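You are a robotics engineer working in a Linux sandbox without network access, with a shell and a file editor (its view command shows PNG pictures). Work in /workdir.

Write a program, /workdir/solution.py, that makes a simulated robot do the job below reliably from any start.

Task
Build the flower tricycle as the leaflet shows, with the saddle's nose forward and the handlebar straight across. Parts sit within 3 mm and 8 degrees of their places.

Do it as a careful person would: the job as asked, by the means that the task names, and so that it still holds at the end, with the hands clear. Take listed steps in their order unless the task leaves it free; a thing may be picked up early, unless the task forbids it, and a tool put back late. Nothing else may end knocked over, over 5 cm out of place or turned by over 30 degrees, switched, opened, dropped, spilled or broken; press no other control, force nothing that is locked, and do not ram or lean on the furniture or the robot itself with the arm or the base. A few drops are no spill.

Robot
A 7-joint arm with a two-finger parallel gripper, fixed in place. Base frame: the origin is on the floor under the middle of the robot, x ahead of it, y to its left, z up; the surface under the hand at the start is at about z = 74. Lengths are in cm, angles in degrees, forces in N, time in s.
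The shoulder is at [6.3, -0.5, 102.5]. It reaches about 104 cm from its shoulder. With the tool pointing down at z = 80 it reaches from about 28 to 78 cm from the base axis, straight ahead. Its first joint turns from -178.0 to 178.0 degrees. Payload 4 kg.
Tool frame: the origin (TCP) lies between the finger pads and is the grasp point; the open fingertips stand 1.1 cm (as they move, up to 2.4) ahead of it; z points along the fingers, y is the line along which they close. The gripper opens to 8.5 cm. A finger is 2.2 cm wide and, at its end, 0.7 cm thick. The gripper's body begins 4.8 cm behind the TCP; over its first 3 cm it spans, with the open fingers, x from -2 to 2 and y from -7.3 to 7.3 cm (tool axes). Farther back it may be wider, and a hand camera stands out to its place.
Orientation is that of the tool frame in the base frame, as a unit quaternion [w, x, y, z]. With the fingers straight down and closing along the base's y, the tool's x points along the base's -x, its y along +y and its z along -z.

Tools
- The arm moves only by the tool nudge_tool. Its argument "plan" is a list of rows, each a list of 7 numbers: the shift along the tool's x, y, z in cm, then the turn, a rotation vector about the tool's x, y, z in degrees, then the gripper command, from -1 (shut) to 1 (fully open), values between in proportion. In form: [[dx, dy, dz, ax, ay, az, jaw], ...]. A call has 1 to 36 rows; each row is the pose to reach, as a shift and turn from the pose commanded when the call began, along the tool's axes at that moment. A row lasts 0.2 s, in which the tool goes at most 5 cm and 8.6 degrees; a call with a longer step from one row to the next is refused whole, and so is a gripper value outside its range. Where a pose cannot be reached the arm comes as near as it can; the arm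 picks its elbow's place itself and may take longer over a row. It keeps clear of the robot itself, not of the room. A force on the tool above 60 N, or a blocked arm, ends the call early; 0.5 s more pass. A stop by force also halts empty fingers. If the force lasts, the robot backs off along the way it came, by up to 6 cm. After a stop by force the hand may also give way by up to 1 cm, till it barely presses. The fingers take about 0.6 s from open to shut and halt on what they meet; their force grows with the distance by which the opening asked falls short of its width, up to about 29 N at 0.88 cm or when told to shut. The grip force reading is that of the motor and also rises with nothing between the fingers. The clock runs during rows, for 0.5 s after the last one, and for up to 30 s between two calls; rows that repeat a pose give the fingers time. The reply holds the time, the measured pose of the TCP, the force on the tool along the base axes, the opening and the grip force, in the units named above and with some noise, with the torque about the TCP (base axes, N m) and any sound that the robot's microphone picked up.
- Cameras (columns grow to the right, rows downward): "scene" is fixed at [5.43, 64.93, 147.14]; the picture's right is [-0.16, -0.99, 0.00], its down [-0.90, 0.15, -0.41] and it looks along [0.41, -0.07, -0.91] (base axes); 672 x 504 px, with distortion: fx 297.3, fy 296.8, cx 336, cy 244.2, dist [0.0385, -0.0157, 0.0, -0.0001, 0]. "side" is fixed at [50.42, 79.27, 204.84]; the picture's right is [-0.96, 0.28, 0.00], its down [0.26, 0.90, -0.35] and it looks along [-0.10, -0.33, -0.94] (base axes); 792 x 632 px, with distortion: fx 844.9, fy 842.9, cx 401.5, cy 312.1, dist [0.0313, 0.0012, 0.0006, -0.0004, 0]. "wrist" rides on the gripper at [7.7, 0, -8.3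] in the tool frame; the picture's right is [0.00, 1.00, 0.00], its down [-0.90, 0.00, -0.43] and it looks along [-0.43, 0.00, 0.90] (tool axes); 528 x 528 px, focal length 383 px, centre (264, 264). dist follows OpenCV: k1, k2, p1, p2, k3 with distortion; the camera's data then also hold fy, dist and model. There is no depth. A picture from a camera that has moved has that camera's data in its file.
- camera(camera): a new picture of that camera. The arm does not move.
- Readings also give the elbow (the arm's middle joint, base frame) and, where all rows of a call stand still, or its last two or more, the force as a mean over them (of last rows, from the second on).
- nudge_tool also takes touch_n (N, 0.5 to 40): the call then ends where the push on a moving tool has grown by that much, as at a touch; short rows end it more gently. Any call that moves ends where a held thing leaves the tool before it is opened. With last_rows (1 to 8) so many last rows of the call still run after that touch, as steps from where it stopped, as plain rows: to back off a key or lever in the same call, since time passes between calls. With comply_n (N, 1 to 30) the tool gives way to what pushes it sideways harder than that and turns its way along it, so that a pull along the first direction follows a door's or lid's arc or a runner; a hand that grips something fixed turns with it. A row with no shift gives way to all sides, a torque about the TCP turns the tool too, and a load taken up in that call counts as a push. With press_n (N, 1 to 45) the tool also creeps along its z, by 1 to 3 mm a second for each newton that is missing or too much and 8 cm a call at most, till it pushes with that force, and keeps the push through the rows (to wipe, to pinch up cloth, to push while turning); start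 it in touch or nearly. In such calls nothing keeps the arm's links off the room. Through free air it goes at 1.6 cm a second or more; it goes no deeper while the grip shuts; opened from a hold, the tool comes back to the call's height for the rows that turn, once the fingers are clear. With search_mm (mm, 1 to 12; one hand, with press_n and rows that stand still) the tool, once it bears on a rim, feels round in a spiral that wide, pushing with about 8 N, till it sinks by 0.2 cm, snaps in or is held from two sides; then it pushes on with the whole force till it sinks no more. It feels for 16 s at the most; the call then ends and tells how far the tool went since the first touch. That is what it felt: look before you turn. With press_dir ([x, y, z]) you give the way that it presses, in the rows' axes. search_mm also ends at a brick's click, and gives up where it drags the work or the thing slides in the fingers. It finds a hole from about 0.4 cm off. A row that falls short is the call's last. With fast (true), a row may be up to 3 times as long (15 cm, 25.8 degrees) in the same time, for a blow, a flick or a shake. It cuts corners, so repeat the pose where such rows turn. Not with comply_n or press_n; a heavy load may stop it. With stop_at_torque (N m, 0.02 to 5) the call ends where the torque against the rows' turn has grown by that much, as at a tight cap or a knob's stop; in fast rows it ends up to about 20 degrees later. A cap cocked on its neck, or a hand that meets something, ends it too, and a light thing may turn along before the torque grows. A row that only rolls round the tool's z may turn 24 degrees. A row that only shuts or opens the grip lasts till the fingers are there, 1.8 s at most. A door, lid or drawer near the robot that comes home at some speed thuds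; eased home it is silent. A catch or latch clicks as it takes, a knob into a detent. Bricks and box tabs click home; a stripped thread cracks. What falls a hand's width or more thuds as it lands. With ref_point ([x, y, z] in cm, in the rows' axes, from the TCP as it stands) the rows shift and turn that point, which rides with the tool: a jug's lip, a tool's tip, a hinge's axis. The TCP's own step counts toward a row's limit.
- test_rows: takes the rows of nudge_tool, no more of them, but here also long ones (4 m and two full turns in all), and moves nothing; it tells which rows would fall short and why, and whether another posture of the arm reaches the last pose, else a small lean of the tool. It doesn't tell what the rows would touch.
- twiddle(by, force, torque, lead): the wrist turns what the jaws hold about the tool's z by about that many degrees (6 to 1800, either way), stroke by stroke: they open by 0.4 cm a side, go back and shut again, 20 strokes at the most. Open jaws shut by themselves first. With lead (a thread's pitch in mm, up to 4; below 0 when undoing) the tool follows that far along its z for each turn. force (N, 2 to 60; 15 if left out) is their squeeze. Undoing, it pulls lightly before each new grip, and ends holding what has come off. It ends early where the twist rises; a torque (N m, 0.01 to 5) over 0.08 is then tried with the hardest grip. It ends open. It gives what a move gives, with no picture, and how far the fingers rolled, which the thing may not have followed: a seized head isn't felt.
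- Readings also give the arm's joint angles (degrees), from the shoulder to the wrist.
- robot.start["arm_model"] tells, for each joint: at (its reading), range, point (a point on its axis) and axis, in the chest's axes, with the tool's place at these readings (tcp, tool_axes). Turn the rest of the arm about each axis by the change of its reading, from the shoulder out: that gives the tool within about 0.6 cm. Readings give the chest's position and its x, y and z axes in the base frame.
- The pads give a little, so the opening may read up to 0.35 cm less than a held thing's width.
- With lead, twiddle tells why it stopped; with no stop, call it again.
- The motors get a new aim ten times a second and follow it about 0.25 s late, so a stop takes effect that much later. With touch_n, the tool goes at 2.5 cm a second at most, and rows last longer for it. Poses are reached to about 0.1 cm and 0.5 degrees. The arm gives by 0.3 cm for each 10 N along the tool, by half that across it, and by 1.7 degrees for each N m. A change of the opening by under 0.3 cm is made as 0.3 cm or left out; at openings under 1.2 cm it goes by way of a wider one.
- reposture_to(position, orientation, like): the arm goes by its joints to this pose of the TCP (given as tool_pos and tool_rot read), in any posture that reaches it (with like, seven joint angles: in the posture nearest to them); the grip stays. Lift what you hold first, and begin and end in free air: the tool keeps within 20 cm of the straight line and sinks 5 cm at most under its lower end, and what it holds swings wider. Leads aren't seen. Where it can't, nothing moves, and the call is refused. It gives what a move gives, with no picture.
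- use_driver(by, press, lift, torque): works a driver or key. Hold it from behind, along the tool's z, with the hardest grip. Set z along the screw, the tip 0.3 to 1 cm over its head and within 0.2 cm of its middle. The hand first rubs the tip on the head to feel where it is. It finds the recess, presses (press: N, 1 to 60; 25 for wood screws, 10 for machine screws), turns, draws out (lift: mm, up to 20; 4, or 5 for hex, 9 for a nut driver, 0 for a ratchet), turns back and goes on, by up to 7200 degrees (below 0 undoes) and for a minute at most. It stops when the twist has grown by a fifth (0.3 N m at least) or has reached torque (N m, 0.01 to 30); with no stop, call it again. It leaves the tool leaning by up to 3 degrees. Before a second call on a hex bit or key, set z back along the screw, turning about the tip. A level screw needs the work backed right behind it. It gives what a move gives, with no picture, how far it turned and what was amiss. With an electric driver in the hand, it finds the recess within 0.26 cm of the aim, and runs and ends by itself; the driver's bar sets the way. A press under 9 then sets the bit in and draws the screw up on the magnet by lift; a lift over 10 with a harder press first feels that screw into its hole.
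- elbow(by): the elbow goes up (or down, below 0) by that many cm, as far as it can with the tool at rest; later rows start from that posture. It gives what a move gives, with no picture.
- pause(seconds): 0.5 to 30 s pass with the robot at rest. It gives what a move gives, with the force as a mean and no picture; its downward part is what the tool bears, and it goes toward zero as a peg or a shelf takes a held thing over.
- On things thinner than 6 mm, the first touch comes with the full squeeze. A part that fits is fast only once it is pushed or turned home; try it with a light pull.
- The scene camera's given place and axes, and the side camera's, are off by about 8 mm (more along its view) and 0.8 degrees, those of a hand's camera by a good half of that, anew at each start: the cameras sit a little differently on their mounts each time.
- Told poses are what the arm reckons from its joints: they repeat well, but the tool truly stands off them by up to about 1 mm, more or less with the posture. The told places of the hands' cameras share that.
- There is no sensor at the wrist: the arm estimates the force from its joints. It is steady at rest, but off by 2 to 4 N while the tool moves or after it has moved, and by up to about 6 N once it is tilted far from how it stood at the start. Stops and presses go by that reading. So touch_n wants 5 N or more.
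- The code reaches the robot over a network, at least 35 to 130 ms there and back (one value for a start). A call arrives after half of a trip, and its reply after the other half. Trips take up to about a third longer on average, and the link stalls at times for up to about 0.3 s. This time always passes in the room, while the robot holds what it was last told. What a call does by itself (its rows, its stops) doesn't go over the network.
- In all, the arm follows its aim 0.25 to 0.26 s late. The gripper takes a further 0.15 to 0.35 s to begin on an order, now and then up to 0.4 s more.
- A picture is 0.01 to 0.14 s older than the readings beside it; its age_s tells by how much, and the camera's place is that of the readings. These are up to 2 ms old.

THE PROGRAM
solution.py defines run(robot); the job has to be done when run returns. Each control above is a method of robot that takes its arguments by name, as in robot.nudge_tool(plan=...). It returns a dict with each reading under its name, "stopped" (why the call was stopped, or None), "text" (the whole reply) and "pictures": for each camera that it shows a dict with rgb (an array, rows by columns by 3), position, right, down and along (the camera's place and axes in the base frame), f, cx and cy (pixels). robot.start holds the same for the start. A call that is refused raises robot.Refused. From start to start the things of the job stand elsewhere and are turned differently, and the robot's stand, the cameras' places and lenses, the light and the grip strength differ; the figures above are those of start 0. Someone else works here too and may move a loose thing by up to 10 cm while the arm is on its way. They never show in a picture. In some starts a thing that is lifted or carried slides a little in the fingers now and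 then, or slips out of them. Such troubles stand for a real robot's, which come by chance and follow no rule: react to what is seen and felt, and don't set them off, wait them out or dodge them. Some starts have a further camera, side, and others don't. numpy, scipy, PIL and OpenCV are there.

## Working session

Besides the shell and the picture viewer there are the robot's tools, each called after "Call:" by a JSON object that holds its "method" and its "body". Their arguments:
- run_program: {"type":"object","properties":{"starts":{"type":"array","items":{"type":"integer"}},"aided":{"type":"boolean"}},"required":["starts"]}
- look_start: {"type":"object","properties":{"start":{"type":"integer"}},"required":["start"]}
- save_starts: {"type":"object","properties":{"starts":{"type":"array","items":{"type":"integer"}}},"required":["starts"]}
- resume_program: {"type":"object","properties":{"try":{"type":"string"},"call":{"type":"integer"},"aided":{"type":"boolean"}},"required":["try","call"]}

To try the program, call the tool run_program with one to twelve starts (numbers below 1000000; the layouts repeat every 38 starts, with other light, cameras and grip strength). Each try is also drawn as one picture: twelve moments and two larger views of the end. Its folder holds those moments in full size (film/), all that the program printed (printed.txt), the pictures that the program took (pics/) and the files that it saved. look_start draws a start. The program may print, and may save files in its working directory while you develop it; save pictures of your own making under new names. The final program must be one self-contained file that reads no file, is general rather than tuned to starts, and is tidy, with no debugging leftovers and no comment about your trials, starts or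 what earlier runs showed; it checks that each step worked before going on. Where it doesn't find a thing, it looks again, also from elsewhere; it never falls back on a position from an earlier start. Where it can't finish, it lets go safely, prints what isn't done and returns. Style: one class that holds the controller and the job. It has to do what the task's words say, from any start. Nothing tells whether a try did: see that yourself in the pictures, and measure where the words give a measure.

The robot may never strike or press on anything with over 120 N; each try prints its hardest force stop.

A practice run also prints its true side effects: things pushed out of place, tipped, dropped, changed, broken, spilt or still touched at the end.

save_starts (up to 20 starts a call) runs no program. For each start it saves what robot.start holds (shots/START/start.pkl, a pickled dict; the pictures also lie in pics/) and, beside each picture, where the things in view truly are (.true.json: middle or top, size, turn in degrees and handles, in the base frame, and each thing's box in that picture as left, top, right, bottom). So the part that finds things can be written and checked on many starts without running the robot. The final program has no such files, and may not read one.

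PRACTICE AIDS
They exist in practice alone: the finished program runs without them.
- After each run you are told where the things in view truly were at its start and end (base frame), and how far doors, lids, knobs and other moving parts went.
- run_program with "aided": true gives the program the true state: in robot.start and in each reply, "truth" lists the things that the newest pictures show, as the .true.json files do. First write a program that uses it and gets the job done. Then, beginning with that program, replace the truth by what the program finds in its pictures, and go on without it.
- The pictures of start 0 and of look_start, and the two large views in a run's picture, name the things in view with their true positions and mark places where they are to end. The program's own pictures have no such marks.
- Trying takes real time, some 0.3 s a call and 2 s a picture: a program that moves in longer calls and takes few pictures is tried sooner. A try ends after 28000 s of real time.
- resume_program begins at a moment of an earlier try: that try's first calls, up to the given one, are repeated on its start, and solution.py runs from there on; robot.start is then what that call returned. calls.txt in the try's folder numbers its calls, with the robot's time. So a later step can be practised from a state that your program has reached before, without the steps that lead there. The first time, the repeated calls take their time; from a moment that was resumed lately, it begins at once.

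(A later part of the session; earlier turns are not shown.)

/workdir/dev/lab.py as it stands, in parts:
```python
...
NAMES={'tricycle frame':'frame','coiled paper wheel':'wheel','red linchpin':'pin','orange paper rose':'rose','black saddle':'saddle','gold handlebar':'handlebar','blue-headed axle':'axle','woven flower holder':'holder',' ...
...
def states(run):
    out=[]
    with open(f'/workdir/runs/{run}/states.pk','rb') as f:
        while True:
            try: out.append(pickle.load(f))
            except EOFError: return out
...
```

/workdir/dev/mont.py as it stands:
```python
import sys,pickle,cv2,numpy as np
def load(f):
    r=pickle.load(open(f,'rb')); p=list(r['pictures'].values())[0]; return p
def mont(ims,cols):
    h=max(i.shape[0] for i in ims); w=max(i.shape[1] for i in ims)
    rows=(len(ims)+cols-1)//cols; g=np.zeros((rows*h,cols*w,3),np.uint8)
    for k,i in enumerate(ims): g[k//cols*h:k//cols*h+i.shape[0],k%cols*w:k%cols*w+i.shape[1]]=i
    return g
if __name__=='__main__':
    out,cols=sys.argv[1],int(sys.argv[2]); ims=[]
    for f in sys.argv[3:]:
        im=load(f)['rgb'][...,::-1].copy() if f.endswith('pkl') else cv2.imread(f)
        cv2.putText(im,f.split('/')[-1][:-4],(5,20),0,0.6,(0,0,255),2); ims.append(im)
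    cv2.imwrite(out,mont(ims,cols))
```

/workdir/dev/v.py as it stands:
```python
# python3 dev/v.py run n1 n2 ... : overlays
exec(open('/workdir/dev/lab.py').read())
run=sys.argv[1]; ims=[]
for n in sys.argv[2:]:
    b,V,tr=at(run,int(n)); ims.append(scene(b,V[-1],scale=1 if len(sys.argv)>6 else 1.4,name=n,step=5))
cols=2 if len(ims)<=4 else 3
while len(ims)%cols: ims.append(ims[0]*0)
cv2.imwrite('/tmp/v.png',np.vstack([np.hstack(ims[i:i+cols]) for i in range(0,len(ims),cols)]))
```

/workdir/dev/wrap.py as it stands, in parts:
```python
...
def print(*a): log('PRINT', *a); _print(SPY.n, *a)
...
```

Call:
{"method": "run_program", "body": {"starts": [54,58,62,63,64,65], "aided": true}}

```text
start 54: the program ran to its end; ended at 744 s after 311 calls; force stops 0; side effects: none; picture: runs/024_start54/film.png
truly, at the start (base frame, cm): tricycle frame middle [37.5, 35.1, 80.5], turned -157.0 degrees; coiled paper wheel middle [13.7, 53.3, 79.1], turned -75.0 degrees; coiled paper wheel middle [20.0, 55.0, 79.1], turned -75.0 degrees; coiled paper wheel middle [26.2, 56.9, 79.1], turned -75.0 degrees; red linchpin middle [64.2, 28.6, 76.7], turned 70.0 degrees; orange paper rose middle [58.8, 30.7, 76.2], turned 91.0 degrees; red linchpin middle [83.4, 12.5, 74.8], turned 169.0 degrees; orange paper rose middle [59.3, 5.3, 76.2], turned -10.0 degrees; black saddle middle [77.0, 6.7, 75.2], turned 43.0 degrees; gold handlebar middle [75.2, 15.4, 77.5], turned -45.0 degrees; blue-headed axle middle [45.4, 14.0, 76.1], turned -20.0 degrees; woven flower holder middle [77.8, 30.4, 75.7], turned -92.0 degrees; wheel stand middle [20.0, 55.1, 75.0], turned -75.0 degrees; axle rest middle [45.2, 13.5, 75.1], turned -20.0 degrees
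truly, at the end (base frame, cm): tricycle frame middle [37.5, 35.2, 80.5], turned -157.0 degrees; coiled paper wheel middle [29.6, 31.7, 79.9], turned -157.0 degrees; coiled paper wheel middle [43.4, 43.6, 80.1], turned -157.0 degrees; coiled paper wheel middle [47.7, 33.6, 80.1], turned -156.0 degrees; red linchpin middle [48.5, 31.6, 80.9], turned 69.0 degrees; orange paper rose middle [46.4, 36.9, 85.5], turned 169.0 degrees; red linchpin middle [42.7, 45.6, 80.9], turned -65.0 degrees; orange paper rose middle [44.8, 40.5, 85.5], turned -43.0 degrees; black saddle middle [77.0, 6.7, 75.2], turned 43.0 degrees; gold handlebar middle [75.2, 15.4, 77.5], turned -45.0 degrees; blue-headed axle middle [29.1, 32.7, 79.9], turned -157.0 degrees; woven flower holder middle [45.6, 38.7, 83.6], turned 23.0 degrees; small enamel tin middle [33.8, 99.1, 77.6], turned -59.0 degrees; wheel stand middle [20.0, 55.1, 75.0], turned -75.0 degrees; leaflet middle [57.5, 60.8, 87.3], turned -47.0 degrees
293 saddle: the saddle lies out of reach
302 saddle: the saddle lies out of reach
311 saddle: the saddle lies out of reach
311 Not done: saddle, handlebar

start 58: the program ran to its end; ended at 750 s after 290 calls; force stops 0; side effects: tc wheel near on the floor; tc wheel near is still touched; picture: runs/024_start58/film.png
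truly, at the start (base frame, cm): tricycle frame middle [33.9, 41.3, 80.5], turned -40.0 degrees; coiled paper wheel middle [9.9, 56.0, 79.1], turned -70.0 degrees; coiled paper wheel middle [16.0, 58.2, 79.1], turned -70.0 degrees; coiled paper wheel middle [22.0, 60.7, 79.1], turned -70.0 degrees; red linchpin middle [36.1, 13.1, 74.8], turned 96.0 degrees; orange paper rose middle [48.9, 28.8, 76.2], turned -60.0 degrees; red linchpin middle [45.0, 13.3, 74.8], turned 114.0 degrees; orange paper rose middle [47.0, 50.7, 76.2], turned -41.0 degrees; black saddle middle [61.7, 33.9, 75.2], turned -58.0 degrees; gold handlebar middle [70.6, 18.3, 77.5], turned -49.0 degrees; blue-headed axle middle [42.4, 21.2, 76.1], turned -35.0 degrees; woven flower holder middle [54.3, 9.6, 75.7], turned -101.0 degrees; axle rest middle [42.1, 20.7, 75.1], turned -35.0 degrees; pin block middle [63.1, 20.8, 75.2], turned -49.0 degrees
truly, at the end (base frame, cm): tricycle frame middle [33.8, 41.3, 80.5], turned -40.0 degrees; coiled paper wheel middle [4.1, 18.9, 9.1], turned 78.0 degrees; coiled paper wheel middle [23.6, 42.8, 80.1], turned -40.0 degrees; coiled paper wheel middle [30.6, 51.1, 80.1], turned -40.0 degrees; red linchpin middle [22.2, 41.2, 80.9], turned -84.0 degrees; orange paper rose middle [48.9, 28.8, 76.2], turned -60.0 degrees; red linchpin middle [32.0, 52.8, 80.9], turned -129.0 degrees; orange paper rose middle [47.0, 50.7, 76.2], turned -41.0 degrees; black saddle middle [61.7, 33.9, 75.2], turned -58.0 degrees; gold handlebar middle [70.6, 18.3, 77.5], turned -49.0 degrees; blue-headed axle middle [42.4, 21.2, 76.1], turned -35.0 degrees; woven flower holder middle [54.3, 9.6, 75.7], turned -101.0 degrees
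176 front wheel: the wheel left the fingers
214 front wheel: no wheel was found
252 front wheel: no wheel was found
290 front wheel: no wheel was found
290 Not done: front wheel, front axle, flower holder, left rose, right rose, saddle, handlebar

start 62: the program ran to its end; ended at 717 s after 357 calls; force stops 0; side effects: none; picture: runs/024_start62/film.png
truly, at the start (base frame, cm): tricycle frame middle [39.8, 31.3, 80.5], turned 44.0 degrees; coiled paper wheel middle [18.1, 41.8, 79.1], turned -48.0 degrees; coiled paper wheel middle [22.9, 46.2, 79.1], turned -48.0 degrees; coiled paper wheel middle [27.4, 50.8, 79.1], turned -48.0 degrees; red linchpin middle [65.5, -4.1, 74.8], turned 80.0 degrees; orange paper rose middle [55.6, 29.1, 76.2], turned -42.0 degrees; red linchpin middle [79.3, 18.1, 74.8], turned 0.0 degrees; orange paper rose middle [73.7, 25.5, 76.2], turned -87.0 degrees; black saddle middle [74.1, 2.8, 75.2], turned 60.0 degrees; gold handlebar middle [69.2, 13.3, 77.5], turned -40.0 degrees; blue-headed axle middle [44.8, 11.2, 76.1], turned -46.0 degrees; woven flower holder middle [53.0, 1.4, 75.7], turned -3.0 degrees; axle rest middle [44.4, 10.8, 75.1], turned -46.0 degrees; pin block middle [61.4, 14.7, 75.2], turned -40.0 degrees
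truly, at the end (base frame, cm): tricycle frame middle [39.7, 31.2, 80.5], turned 44.0 degrees; coiled paper wheel middle [45.9, 37.3, 79.9], turned 44.0 degrees; coiled paper wheel middle [29.6, 29.0, 80.1], turned -136.0 degrees; coiled paper wheel middle [37.2, 21.2, 80.1], turned 44.0 degrees; red linchpin middle [28.0, 30.5, 80.9], turned -103.0 degrees; orange paper rose middle [32.0, 26.4, 85.5], turned -117.0 degrees; red linchpin middle [38.8, 19.7, 80.9], turned 143.0 degrees; orange paper rose middle [34.7, 23.7, 85.5], turned -117.0 degrees; black saddle middle [38.3, 29.9, 84.7], turned 44.0 degrees; gold handlebar middle [41.7, 33.2, 88.1], turned 44.0 degrees; blue-headed axle middle [46.6, 36.5, 79.9], turned 44.0 degrees; woven flower holder middle [33.3, 25.1, 83.6], turned -136.0 degrees; wheel stand middle [22.8, 46.3, 75.0], turned -48.0 degrees; axle rest middle [44.4, 10.8, 75.1], turned -46.0 degrees; leaflet middle [55.7, 61.5, 87.3], turned -35.0 degrees; pin block middle [61.4, 14.7, 75.2], turned -40.0 degrees
124 right linchpin: the pin lies otherwise than planned for
357 The tricycle is built.

start 63: the program ran to its end; ended at 1041 s after 353 calls; force stops 0; side effects: none; picture: runs/024_start63/film.png
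truly, at the start (base frame, cm): tricycle frame middle [41.6, 42.3, 80.5], turned -140.0 degrees; coiled paper wheel middle [21.2, 57.9, 79.1], turned -71.0 degrees; coiled paper wheel middle [27.4, 60.1, 79.1], turned -71.0 degrees; coiled paper wheel middle [33.4, 62.5, 79.1], turned -71.0 degrees; red linchpin middle [55.9, 1.0, 74.8], turned 153.0 degrees; orange paper rose middle [91.0, 30.3, 76.2], turned -163.0 degrees; red linchpin middle [65.9, 9.5, 74.8], turned -33.0 degrees; orange paper rose middle [47.8, 24.8, 76.2], turned -53.0 degrees; black saddle middle [63.7, -0.9, 75.2], turned 130.0 degrees; gold handlebar middle [78.7, 18.9, 77.5], turned -45.0 degrees; blue-headed axle middle [56.2, 11.3, 76.1], turned -23.0 degrees; woven flower holder middle [58.3, 36.1, 75.7], turned 175.0 degrees; axle rest middle [56.0, 10.8, 75.1], turned -23.0 degrees; pin block middle [71.1, 20.9, 75.2], turned -45.0 degrees; wheel stand middle [27.3, 60.2, 75.0], turned -71.0 degrees
truly, at the end (base frame, cm): tricycle frame middle [41.6, 42.3, 80.5], turned -139.0 degrees; coiled paper wheel middle [35.1, 36.5, 79.9], turned -139.0 degrees; coiled paper wheel middle [51.8, 44.0, 80.1], turned -139.0 degrees; coiled paper wheel middle [44.6, 52.2, 80.1], turned -139.0 degrees; red linchpin middle [53.3, 42.4, 80.9], turned 57.0 degrees; orange paper rose middle [91.0, 30.3, 76.2], turned -163.0 degrees; red linchpin middle [43.3, 53.9, 80.9], turned 11.0 degrees; orange paper rose middle [49.6, 46.7, 85.5], turned 61.0 degrees; black saddle middle [63.7, -0.9, 75.2], turned 130.0 degrees; gold handlebar middle [78.7, 18.9, 77.5], turned -45.0 degrees; blue-headed axle middle [34.3, 37.4, 79.9], turned -139.0 degrees; woven flower holder middle [48.3, 48.1, 83.6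], turned -138.0 degrees; pin block middle [71.1, 20.9, 75.2], turned -45.0 degrees; masking tape middle [109.7, 30.3, 75.2], turned -31.0 degrees; axle rest middle [56.0, 10.8, 75.1], turned -23.0 degrees; leaflet middle [68.7, 62.2, 87.3], turned -41.0 degrees
268 right rose: the rose lies otherwise than planned for
273 right rose: the rose lies otherwise than planned for
278 right rose: the rose lies otherwise than planned for
283 right rose: the rose lies otherwise than planned for
288 right rose: the rose lies otherwise than planned for
293 right rose: the rose lies otherwise than planned for
298 right rose: the rose lies otherwise than planned for
303 right rose: the rose lies otherwise than planned for
308 right rose: the rose lies otherwise than planned for
313 right rose: the rose lies otherwise than planned for
318 right rose: the rose lies otherwise than planned for
323 right rose: the rose lies otherwise than planned for
328 right rose: the rose lies otherwise than planned for
333 right rose: the rose lies otherwise than planned for
338 right rose: the rose lies otherwise than planned for
343 right rose: the rose lies otherwise than planned for
348 right rose: the rose lies otherwise than planned for
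353 right rose: the rose lies otherwise than planned for
353 Not done: right rose, saddle, handlebar

start 64: the program ran to its end; ended at 833 s after 403 calls; force stops 0; side effects: none; picture: runs/024_start64/film.png
truly, at the start (base frame, cm): tricycle frame middle [37.8, 36.7, 80.5], turned -51.0 degrees; coiled paper wheel middle [16.5, 60.9, 79.1], turned -69.0 degrees; coiled paper wheel middle [22.6, 63.2, 79.1], turned -69.0 degrees; coiled paper wheel middle [28.5, 65.9, 79.1], turned -69.0 degrees; red linchpin middle [63.6, 13.0, 74.8], turned -146.0 degrees; orange paper rose middle [74.0, 35.1, 76.2], turned 11.0 degrees; red linchpin middle [52.1, 52.5, 74.8], turned -57.0 degrees; orange paper rose middle [52.9, 44.8, 76.2], turned -66.0 degrees; black saddle middle [59.1, 34.4, 76.1], turned 100.0 degrees; gold handlebar middle [74.4, 21.8, 77.5], turned -42.0 degrees; blue-headed axle middle [49.7, 15.1, 76.1], turned -14.0 degrees; woven flower holder middle [61.8, 3.9, 75.7], turned -144.0 degrees; axle rest middle [49.5, 14.5, 75.1], turned -14.0 degrees; pin block middle [66.7, 23.4, 75.2], turned -42.0 degrees
truly, at the end (base frame, cm): tricycle frame middle [37.7, 36.8, 80.5], turned -50.0 degrees; coiled paper wheel middle [27.9, 40.0, 80.1], turned -50.0 degrees; coiled paper wheel middle [36.3, 47.1, 80.1], turned -50.0 degrees; coiled paper wheel middle [43.4, 30.2, 79.9], turned -50.0 degrees; red linchpin middle [26.2, 38.8, 80.9], turned 157.0 degrees; orange paper rose middle [30.5, 42.3, 85.5], turned 162.0 degrees; red linchpin middle [38.0, 48.4, 80.9], turned 174.0 degrees; orange paper rose middle [33.5, 44.8, 85.5], turned 170.0 degrees; black saddle middle [36.5, 38.3, 84.7], turned -51.0 degrees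; gold handlebar middle [39.5, 34.7, 88.1], turned -50.0 degrees; blue-headed axle middle [42.5, 29.4, 79.9], turned -50.0 degrees; woven flower holder middle [32.1, 43.5, 83.6], turned 130.0 degrees; wheel stand middle [22.5, 63.4, 75.0], turned -69.0 degrees; axle rest middle [49.5, 14.6, 75.1], turned -13.0 degrees; leaflet middle [63.5, 69.3, 87.3], turned -53.0 degrees
403 The tricycle is built.

start 65: the program ran to its end; ended at 779 s after 386 calls; force stops 1, the hardest at 60 N; side effects: none; picture: runs/024_start65/film.png
truly, at the start (base frame, cm): tricycle frame middle [33.5, 32.0, 80.5], turned 131.0 degrees; coiled paper wheel middle [19.2, 47.5, 79.1], turned -39.0 degrees; coiled paper wheel middle [23.3, 52.5, 79.1], turned -39.0 degrees; coiled paper wheel middle [27.1, 57.8, 79.1], turned -39.0 degrees; red linchpin middle [41.9, 42.2, 74.8], turned -132.0 degrees; orange paper rose middle [51.8, 32.7, 76.2], turned 159.0 degrees; red linchpin middle [39.8, 4.5, 74.8], turned 74.0 degrees; orange paper rose middle [72.8, 3.7, 76.2], turned -143.0 degrees; black saddle middle [73.6, 40.3, 75.2], turned 72.0 degrees; gold handlebar middle [68.2, 11.1, 77.5], turned -55.0 degrees; blue-headed axle middle [47.4, 8.5, 76.1], turned -45.0 degrees; woven flower holder middle [56.3, -1.7, 75.7], turned -173.0 degrees; wheel stand middle [23.1, 52.6, 75.0], turned -39.0 degrees
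truly, at the end (base frame, cm): tricycle frame middle [33.8, 23.8, 80.5], turned 130.0 degrees; coiled paper wheel middle [35.2, 13.5, 80.1], turned -50.0 degrees; coiled paper wheel middle [43.6, 20.4, 80.1], turned -50.0 degrees; coiled paper wheel middle [28.1, 30.4, 79.9], turned -50.0 degrees; red linchpin middle [33.5, 12.2, 80.9], turned -33.0 degrees; orange paper rose middle [37.8, 15.7, 85.5], turned 102.0 degrees; red linchpin middle [45.2, 21.9, 80.9], turned 43.0 degrees; orange paper rose middle [40.9, 18.2, 85.5], turned -179.0 degrees; black saddle middle [35.0, 22.3, 84.7], turned 130.0 degrees; gold handlebar middle [32.0, 25.9, 88.1], turned -51.0 degrees; blue-headed axle middle [29.0, 31.1, 79.9], turned 130.0 degrees; woven flower holder middle [39.4, 17.0, 83.6], turned 129.0 degrees; axle rest middle [47.0, 8.1, 75.1], turned -45.0 degrees; pin block middle [61.0, 14.4, 75.2], turned -55.0 degrees; wheel stand middle [23.2, 52.7, 75.0], turned -39.0 degrees; leaflet middle [56.7, 58.8, 87.3], turned -52.0 degrees
28 left rear wheel: the frame or the grip is not as planned for
386 The tricycle is built.
```

```bash
cd /workdir; sh dev/L 024_start65 14 36 210; echo; sh dev/L 024_start58 160 182 200; echo; sh dev/L 024_start63 260 274 200; sh dev/S 024_start54 280
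```

```text
14 nud 3 [36.64,29.02,103.39] F[0.6,1.0,0.4] w 3.2 0.2 
15 SURVEY table 73.98 [-0.23,-0.11,0.23] leaflet:[57.1 59. 87.2]0 frame:[33.5 32.1 80.5]0 block:[61.1 14.4 75.2]0 holder:[56.4 -1.8 75.7]0 handlebar:[68.2 11.2 77.5]0 wheel:[27.1 58. 79.1]90 wheel:[23.3 52.7 79
15 PLAN left rear wheel to left rear wheel cost 3.8 w 1.46 8 38 cpu 46
16 rep 0 [19.17,42.39,95.49] F[2.1,0.0,1.2] w 3.2 0.1 [69 22 2 98 -9 59 79]
17 nud 3 [19.17,42.39,95.51] F[2.1,0.0,1.3] w 8.53 0.0 
18 locate wheel 1 moved [0.06,0.02,-0.0,-0.29,0.23,-0.06] err [0.05,0.08,-0.03] tilt 90/90
19 nud 4 [21.89,45.56,86.56] F[1.1,0.4,0.1] w 2.55 0.2 
20 locate wheel 2 moved [-0.04,-0.03,0.01,0.43,-0.35,-0.18] err [0.01,0.05,-0.02] tilt 90/90
21 nud 11 {'touch_n': 9} [21.27,45.85,81.64] F[0.6,0.3,1.4] w 2.55 0.1 
23 nud 3 [21.27,45.85,81.65] F[0.4,0.2,1.5] w 1.4 29.5 
24 nud 5 [21.26,45.85,84.71] F[2.0,0.1,-1.2] w 1.4 29.3 
24 LOW 6 6 6 7 9 10 10 10 10 10 10 8 8 8 7 6 5 5 5 7 7 7 6 5 5 cpu 0.0
25 nud 32 [28.71,24.42,86.09] F[-0.2,-2.1,-0.1] w 1.4 29.4 stops so far: 1, the hardest at 60 N stopped in row 24: the force on the tool passed its limit at 60 N (the readings are from after the stop)
25 HIGH
26 nud 4 [28.86,24.43,99.1] F[1.0,-0.9,-0.5] w 1.4 28.8 stops so far: 1, the hardest at 60 N
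27 rep 0 [32.27,14.48,99.59] F[-0.1,-0.2,0.8] w 1.4 28.5 [-20 19 -28 107 -20 77 131] stops so far: 1, the hardest at 60 N
28 locate frame 1 moved [0.23,-8.29,0.0,0.12,-0.12,-1.76] err [0.07,0.09,-0.02] tilt 0/0
28 grip wheel [0.3,-0.01,-0.5,-0.25,-2.19,0.06] err [0.01,0.01,-0.05] tilt 90/90
28 PRINT left rear wheel: the frame or the grip is not as planned for
28 PLAN left rear wheel to left rear wheel cost 1.3 w 1.46 10 40 cpu 0
28 LOW 21 21 19 17 15 14 12 10 10 10 10 9 8 6 5 cpu 0.0
29 nud 23 [31.91,6.37,83.42] F[1.4,0.4,1.5] w 1.4 29.0 stops so far: 1, the hardest at 60 N
30 locate frame 1 moved [-0.02,-0.0,0.01,-0.23,0.1,0.15] err [0.05,0.09,-0.02] tilt 0/0
30 grip wheel [0.02,0.01,-0.04,0.05,-0.12,-0.05] err [0.0,0.06,0.01] tilt 90/90
31 nud 2 [32.01,6.3,83.23] F[0.8,0.5,2.1] w 1.4 29.2 stops so far: 1, the hardest at 60 N
32 locate frame 2 moved [-0.0,-0.0,0.01,-0.07,-0.05,-0.03] err [0.05,0.08,-0.01] tilt 0/0
32 grip wheel [0.01,0.0,-0.01,0.01,-0.12,-0.03] err [-0.01,0.02,0.05] tilt 90/90
33 nud 3 [33.44,7.55,80.29] F[1.1,-0.4,0.3] w 1.4 29.7 stops so far: 1, the hardest at 60 N
34 locate frame 3 moved [0.0,-0.01,0.01,-0.05,-0.08,-0.04] err [0.05,0.07,-0.0] tilt 0/0
34 grip wheel [0.01,-0.01,-0.04,0.17,-1.06,-0.01] err [0.02,-0.05,0.03] tilt 90/90
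35 nud 2 [33.45,7.55,80.28] F[1.0,-0.5,0.2] w 1.4 29.1 stops so far: 1, the hardest at 60 N
36 nud 9 {'touch_n': 8} [35.04,8.86,80.18] F[-0.3,-1.0,1.1] w 1.4 29.3 stops so far: 1, the hardest at 60 N

160 nud 2 [22.03,40.95,86.03] F[2.9,1.9,-0.3] w 1.55 26.5 
161 nud 9 {'touch_n': 8} [22.06,40.97,83.85] F[2.6,2.3,2.0] w 1.55 25.4 
162 locate frame 1 moved [-0.03,-0.04,-0.01,-0.16,0.08,-0.02] err [-0.01,-0.12,0.04] tilt 0/0
162 grip pin [0.03,0.01,0.02,-0.25,0.11,-0.03] err [-0.02,-0.03,-0.07] tilt 0/1
163 nud 3 [22.02,40.96,83.72] F[2.7,2.0,-0.5] w 2.44 0.1 
164 nud 6 [22.07,40.95,88.76] F[2.3,2.1,-1.0] w 2.44 0.1 
165 locate frame 1 moved [0.02,-0.02,0.02,0.28,-0.08,-0.11] err [0.01,-0.13,0.05] tilt 0/0
165 MOUNTED right linchpin 1 True [-0.01,0.01,-0.04,1.13] err [-0.04,-0.07,0.02] tilt 1/2
165 PLAN front wheel to front wheel cost 2.6 w 1.46 0 0 cpu 2
166 nud 2 [22.06,40.91,95.51] F[0.5,1.7,0.0] w 2.44 0.0 
167 rep 0 [6.0,54.6,95.48] F[-0.3,1.2,0.7] w 2.44 0.0 [90 36 1 72 -1 72 22]
168 nud 3 [6.02,54.63,95.48] F[-0.4,1.1,1.1] w 8.53 0.0 
169 locate wheel 1 moved [0.19,-0.07,-0.0,0.05,-0.14,-1.14] err [0.05,-0.01,0.03] tilt 90/90
170 nud 4 [9.98,55.98,88.44] F[2.2,0.4,0.9] w 2.56 0.1 
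171 locate wheel 2 moved [-0.07,0.01,0.01,0.15,-0.41,0.3] err [-0.02,0.01,0.04] tilt 90/90
172 nud 11 {'touch_n': 9} [9.82,55.99,83.42] F[0.6,0.5,1.1] w 2.56 0.0 
174 nud 3 [9.81,55.99,83.43] F[0.9,0.6,0.5] w 1.4 24.6 
175 nud 5 [9.85,55.99,86.47] F[1.3,0.5,-2.1] w 1.4 24.4 
175 LOW 6 6 6 5 5 6 8 10 11 13 14 14 14 14 14 14 14 14 16 16 17 17 17 17 17 16 16 cpu 0.0
176 nud 10 [16.97,51.25,90.76] F[0.9,1.6,-1.5] w 0.48 0.1 stopped in row 10: the held thing left the tool
176 PRINT front wheel: the wheel left the fingers
177 nud 3 [16.95,51.25,90.74] F[1.2,1.6,-1.5] w 8.48 0.0 heard: thud
178 nud 2 [16.96,51.22,95.51] F[0.7,1.8,-0.7] w 8.48 0.1 
179 rep 0 [14.04,42.48,107.69] F[2.4,0.7,-0.4] w 8.48 0.0 [ -26 -1 -105 107 3 46 -8]
181 rep 0 [18.81,50.99,96.05] F[0.9,2.3,-2.7] w 8.48 0.1 [ 76 33 0 77 2 70 -86]
182 nud 3 [18.81,50.98,96.08] F[0.7,2.1,-2.8] w 8.48 0.1 

260 nud 10 {'touch_n': 8} [49.34,46.63,88.52] F[0.0,-1.9,4.0] w 3.36 16.3 
261 locate frame 1 moved [-0.04,0.03,-0.0,-0.01,0.06,-0.06] err [-0.09,-0.06,-0.0] tilt 0/0
261 grip rose [0.01,0.0,-0.01,0.23,0.01,-0.12] err [-0.02,-0.04,-0.05] tilt 0/1
262 nud 3 [49.37,46.62,88.33] F[-0.4,-1.5,0.8] w 4.37 0.1 
263 nud 6 [47.58,45.76,92.94] F[-0.7,-1.0,-0.7] w 4.37 0.0 
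264 locate frame 1 moved [0.02,-0.03,-0.01,-0.0,-0.03,-0.0] err [-0.06,-0.09,-0.01] tilt 0/0
264 MOUNTED left rose 1 True [-0.01,0.0,0.06,0.09] err [-0.12,-0.15,0.02] tilt 0/0
264 PLAN right rose to right rose cost 7.0 w 3.45 -38 -37 cpu 2
265 nud 1 [47.63,45.75,95.72] F[-0.6,-0.5,1.4] w 4.32 0.1 
266 rep 0 [83.17,24.82,95.62] F[-0.1,-1.1,-0.2] w 4.37 0.0 [ 22 63 -3 24 15 70 151]
267 nud 3 [83.16,24.84,95.64] F[-0.1,-1.2,-0.3] w 8.51 0.0 
268 locate rose 1 moved [2.75,0.67,-1.05,26.09,-58.68,-17.03] err [2.62,0.62,-1.05] tilt 64/0
268 PRINT right rose: the rose lies otherwise than planned for
269 rep 0 [82.33,26.6,97.22] F[-0.8,0.6,-0.2] w 8.51 0.1 [ 23 50 2 55 9 40 -98]
270 nud 3 [82.33,26.61,97.24] F[-0.8,0.6,-0.2] w 8.51 0.0 
271 EXAMINED rose [90.9,30.26,76.01] err [-0.1,-0.04,0.01] tilt 0/0 settled True cpu 0
271 PLAN right rose to right rose cost 7.4 w 3.45 -45 -45 cpu 2
272 rep 0 [83.77,25.42,95.7] F[0.2,-0.7,1.1] w 8.51 0.1 [ 23 64 -3 23 17 70 147]
273 locate rose 1 moved [2.59,0.86,-1.05,36.76,-52.84,-20.36] err [2.49,0.82,-1.04] tilt 64/0
273 PRINT right rose: the rose lies otherwise than planned for
274 rep 0 [82.2,26.8,97.27] F[-0.4,-1.5,1.0] w 8.51 0.0 [ 22 49 1 55 10 40 -99]
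283 MOUNTED right rose 1 True [0.02,-0.01,0.02,1.09] err [0.05,-0.14,0.11] tilt 1/0
283 PLAN NONE
293 EXAMINED saddle [33.32,97.77,74.98] err [-43.73,91.21,-0.29] tilt 72/90 settled True cpu 21
293 PLAN NONE
293 SHOVE saddle
293 PRINT saddle: the saddle lies out of reach
293 PLAN NONE
302 EXAMINED saddle [33.34,96.52,75.67] err [-43.67,89.93,0.36] tilt 52/90 settled False cpu 21
302 PLAN NONE
302 SHOVE saddle
302 PRINT saddle: the saddle lies out of reach
302 PLAN NONE
311 EXAMINED saddle [33.27,97.8,74.98] err [-43.78,91.24,-0.29] tilt 72/90 settled True cpu 19
311 PLAN NONE
311 SHOVE saddle
311 PRINT saddle: the saddle lies out of reach
311 PRINT Not done: saddle, handlebar
311 END cpu 394
```

```bash
cd /workdir; rm -f /tmp/v.png; python3 dev/v.py 024_start63 265 268; cp /tmp/v.png /tmp/a.png; python3 dev/v.py 024_start54 287 293; python3 -c "
import cv2,numpy as np
cv2.imwrite('/tmp/v.png',np.vstack([cv2.imread('/tmp/a.png'),cv2.imread('/tmp/v.png')]))"
```

```text
(no output)
```

View /tmp/v.png

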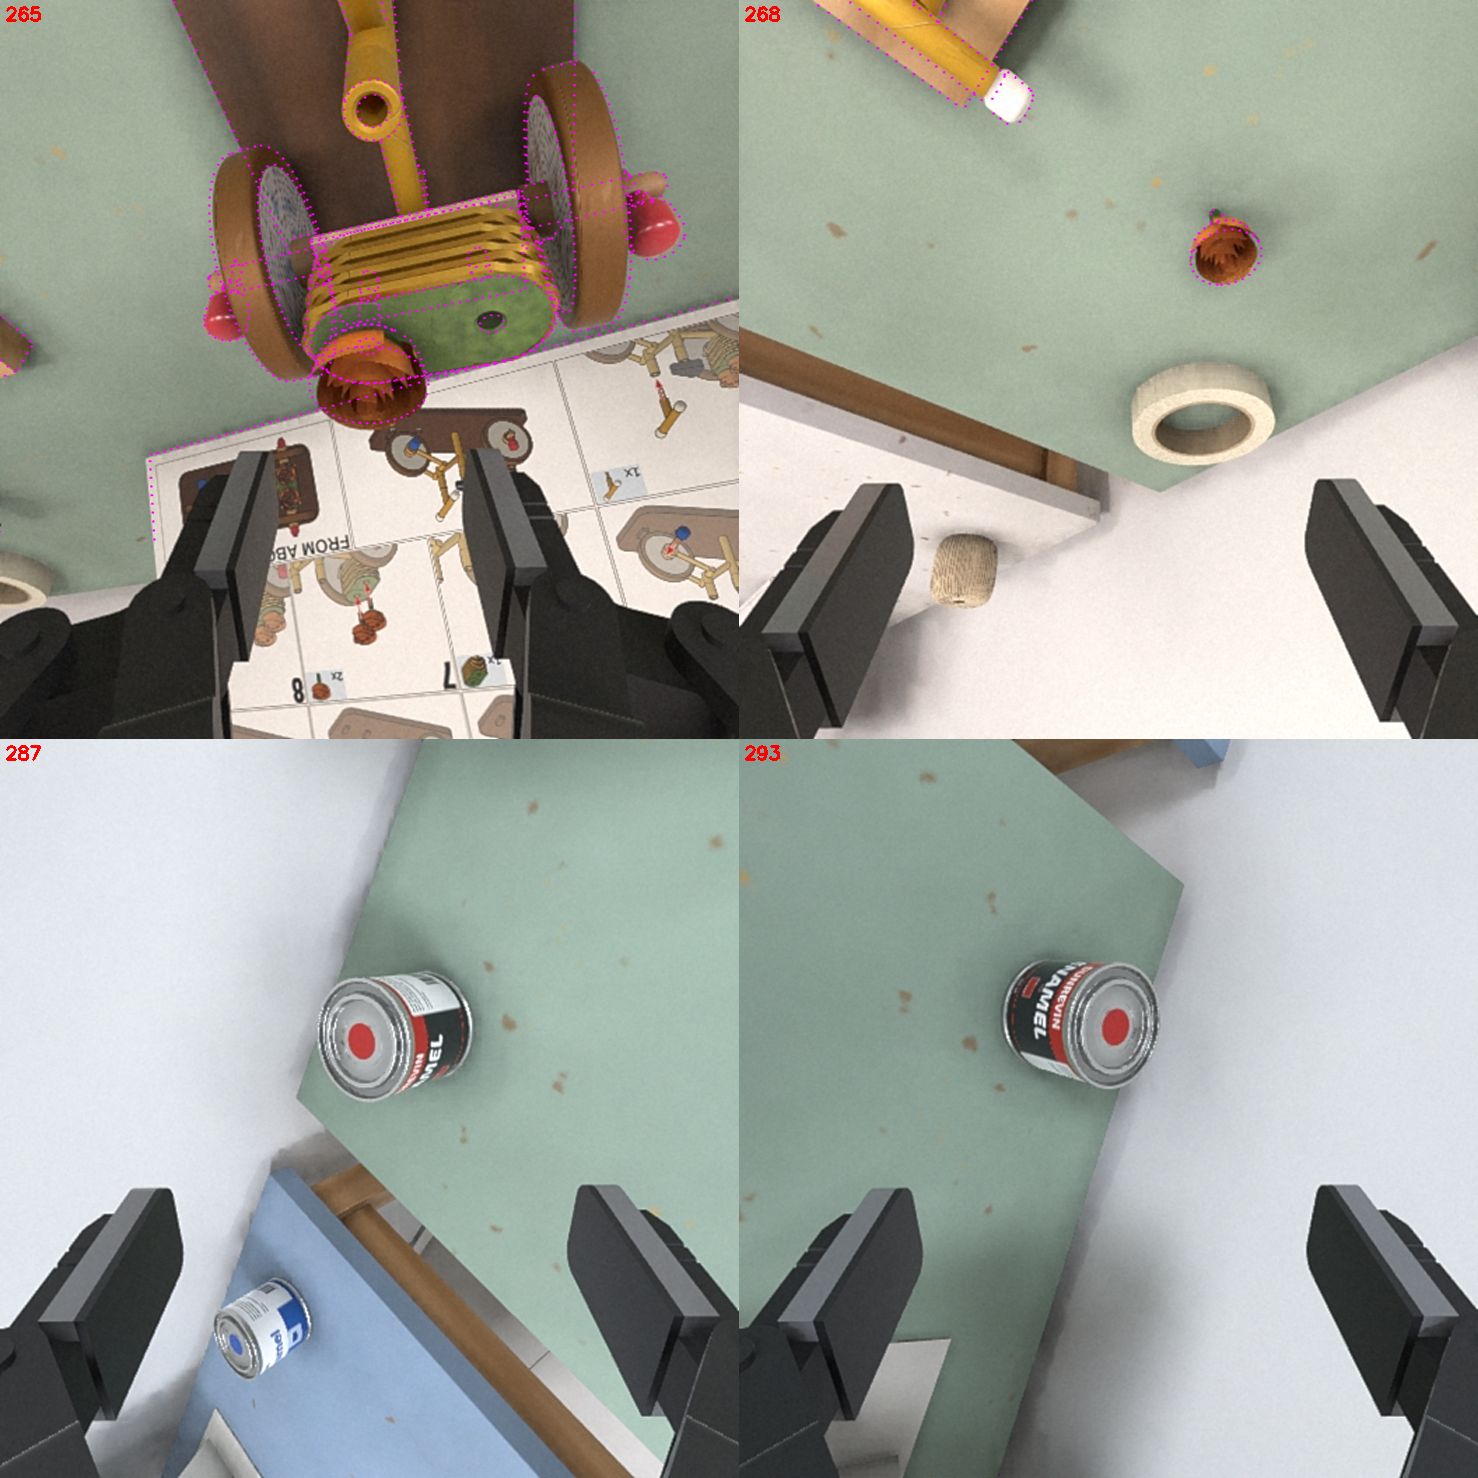

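```bash
cd /workdir; export OMP_NUM_THREADS=1 OPENBLAS_NUM_THREADS=1; cat > dev/t23.py <<'E'
# things that moved between two pictures without being held
exec(open('/workdir/dev/lab.py').read())
for run in sorted(os.listdir('/workdir/runs')):
    if run[:3]<sys.argv[1] or not os.path.exists(f'/workdir/runs/{run}/states.pk'): continue
    last={}
    for st in states(run):
        held=None if st['held'] is None else st['things'][st['held']]['kind']
        for t in st['truth']:
            k=NAMES.get(t['name'])
            if k in ('frame','holder','handlebar','saddle','axle','block','rack','rest','leaflet'):
                c=np.array(t['centre'])
                if k in last and np.linalg.norm(c-last[k][0])>2.5 and abs(c[2]-last[k][0][2])<0.3 and held!=k and not last[k][2]:
                    print(run,k,'calls',last[k][1],st['n'],last[k][0],'->',c,'held',held)
                last[k]=(c,st['n'],held==k)
E
python3 dev/t23.py 017 | head -30; grep -E "wheel left|DROP" runs/*/log.txt | grep -B1 "wheel left" | cut -c1-110
```

```text
019_start1 frame calls 24 32 [33.7 52.  80.5] -> [31.9 48.  80.5] held None
019_start2 frame calls 28 36 [46.4 44.8 80.5] -> [43.8 41.3 80.5] held None
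021_start31 frame calls 24 32 [44.9 49.5 80.5] -> [41.2 47.6 80.5] held None
022_start6 axle calls 254 261 [ 5.2 54.9 76.1] -> [31.2 31.4 75.9] held None
023_start59 holder calls 250 252 [70.2 -4.5 75.7] -> [76.2 -4.1 75.7] held None
024_start65 frame calls 18 20 [33.5 32.  80.5] -> [31.8 26.1 80.5] held None
024_start65 frame calls 22 28 [31.8 26.1 80.5] -> [33.7 23.7 80.5] held wheel
runs/011_start18/log.txt:76 190 PRINT right rear wheel: the wheel left the fingers
runs/019_start13/log.txt:192 410 PRINT front wheel: the wheel left the fingers
--
runs/021_start31/log.txt:65 207 DROP wheel [19.24,49.23,100.1]
runs/021_start31/log.txt:67 210 PRINT right rear wheel: the wheel left the fingers
runs/021_start31/log.txt:89 299 DROP wheel [26.73,42.39,102.54]
runs/021_start31/log.txt:91 302 PRINT right rear wheel: the wheel left the fingers
--
runs/021_start36/log.txt:30 124 DROP wheel [41.3,20.07,99.65]
runs/021_start36/log.txt:32 127 PRINT left rear wheel: the wheel left the fingers
runs/021_start36/log.txt:173 859 PRINT left rear wheel: the wheel left the fingers
runs/021_start36/log.txt:259 1122 PRINT right rear wheel: the wheel left the fingers
--
runs/021_start4/log.txt:57 157 DROP wheel [30.07,47.0,99.99]
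runs/021_start4/log.txt:59 160 PRINT right rear wheel: the wheel left the fingers
--
runs/021_start7/log.txt:33 129 DROP wheel [19.28,52.21,102.59]
runs/021_start7/log.txt:35 132 PRINT left rear wheel: the wheel left the fingers
runs/021_start7/log.txt:57 220 DROP wheel [18.7,47.7,102.05]
runs/021_start7/log.txt:59 224 PRINT left rear wheel: the wheel left the fingers
runs/021_start7/log.txt:106 368 DROP wheel [35.61,36.2,102.47]
runs/021_start7/log.txt:108 372 PRINT right rear wheel: the wheel left the fingers
runs/021_start7/log.txt:205 584 DROP pin [44.42,37.17,97.34]
runs/022_start6/log.txt:33 119 PRINT left rear wheel: the wheel left the fingers
runs/022_start6/log.txt:55 202 PRINT left rear wheel: the wheel left the fingers
runs/024_start58/log.txt:176 372 PRINT front wheel: the wheel left the fingers
```

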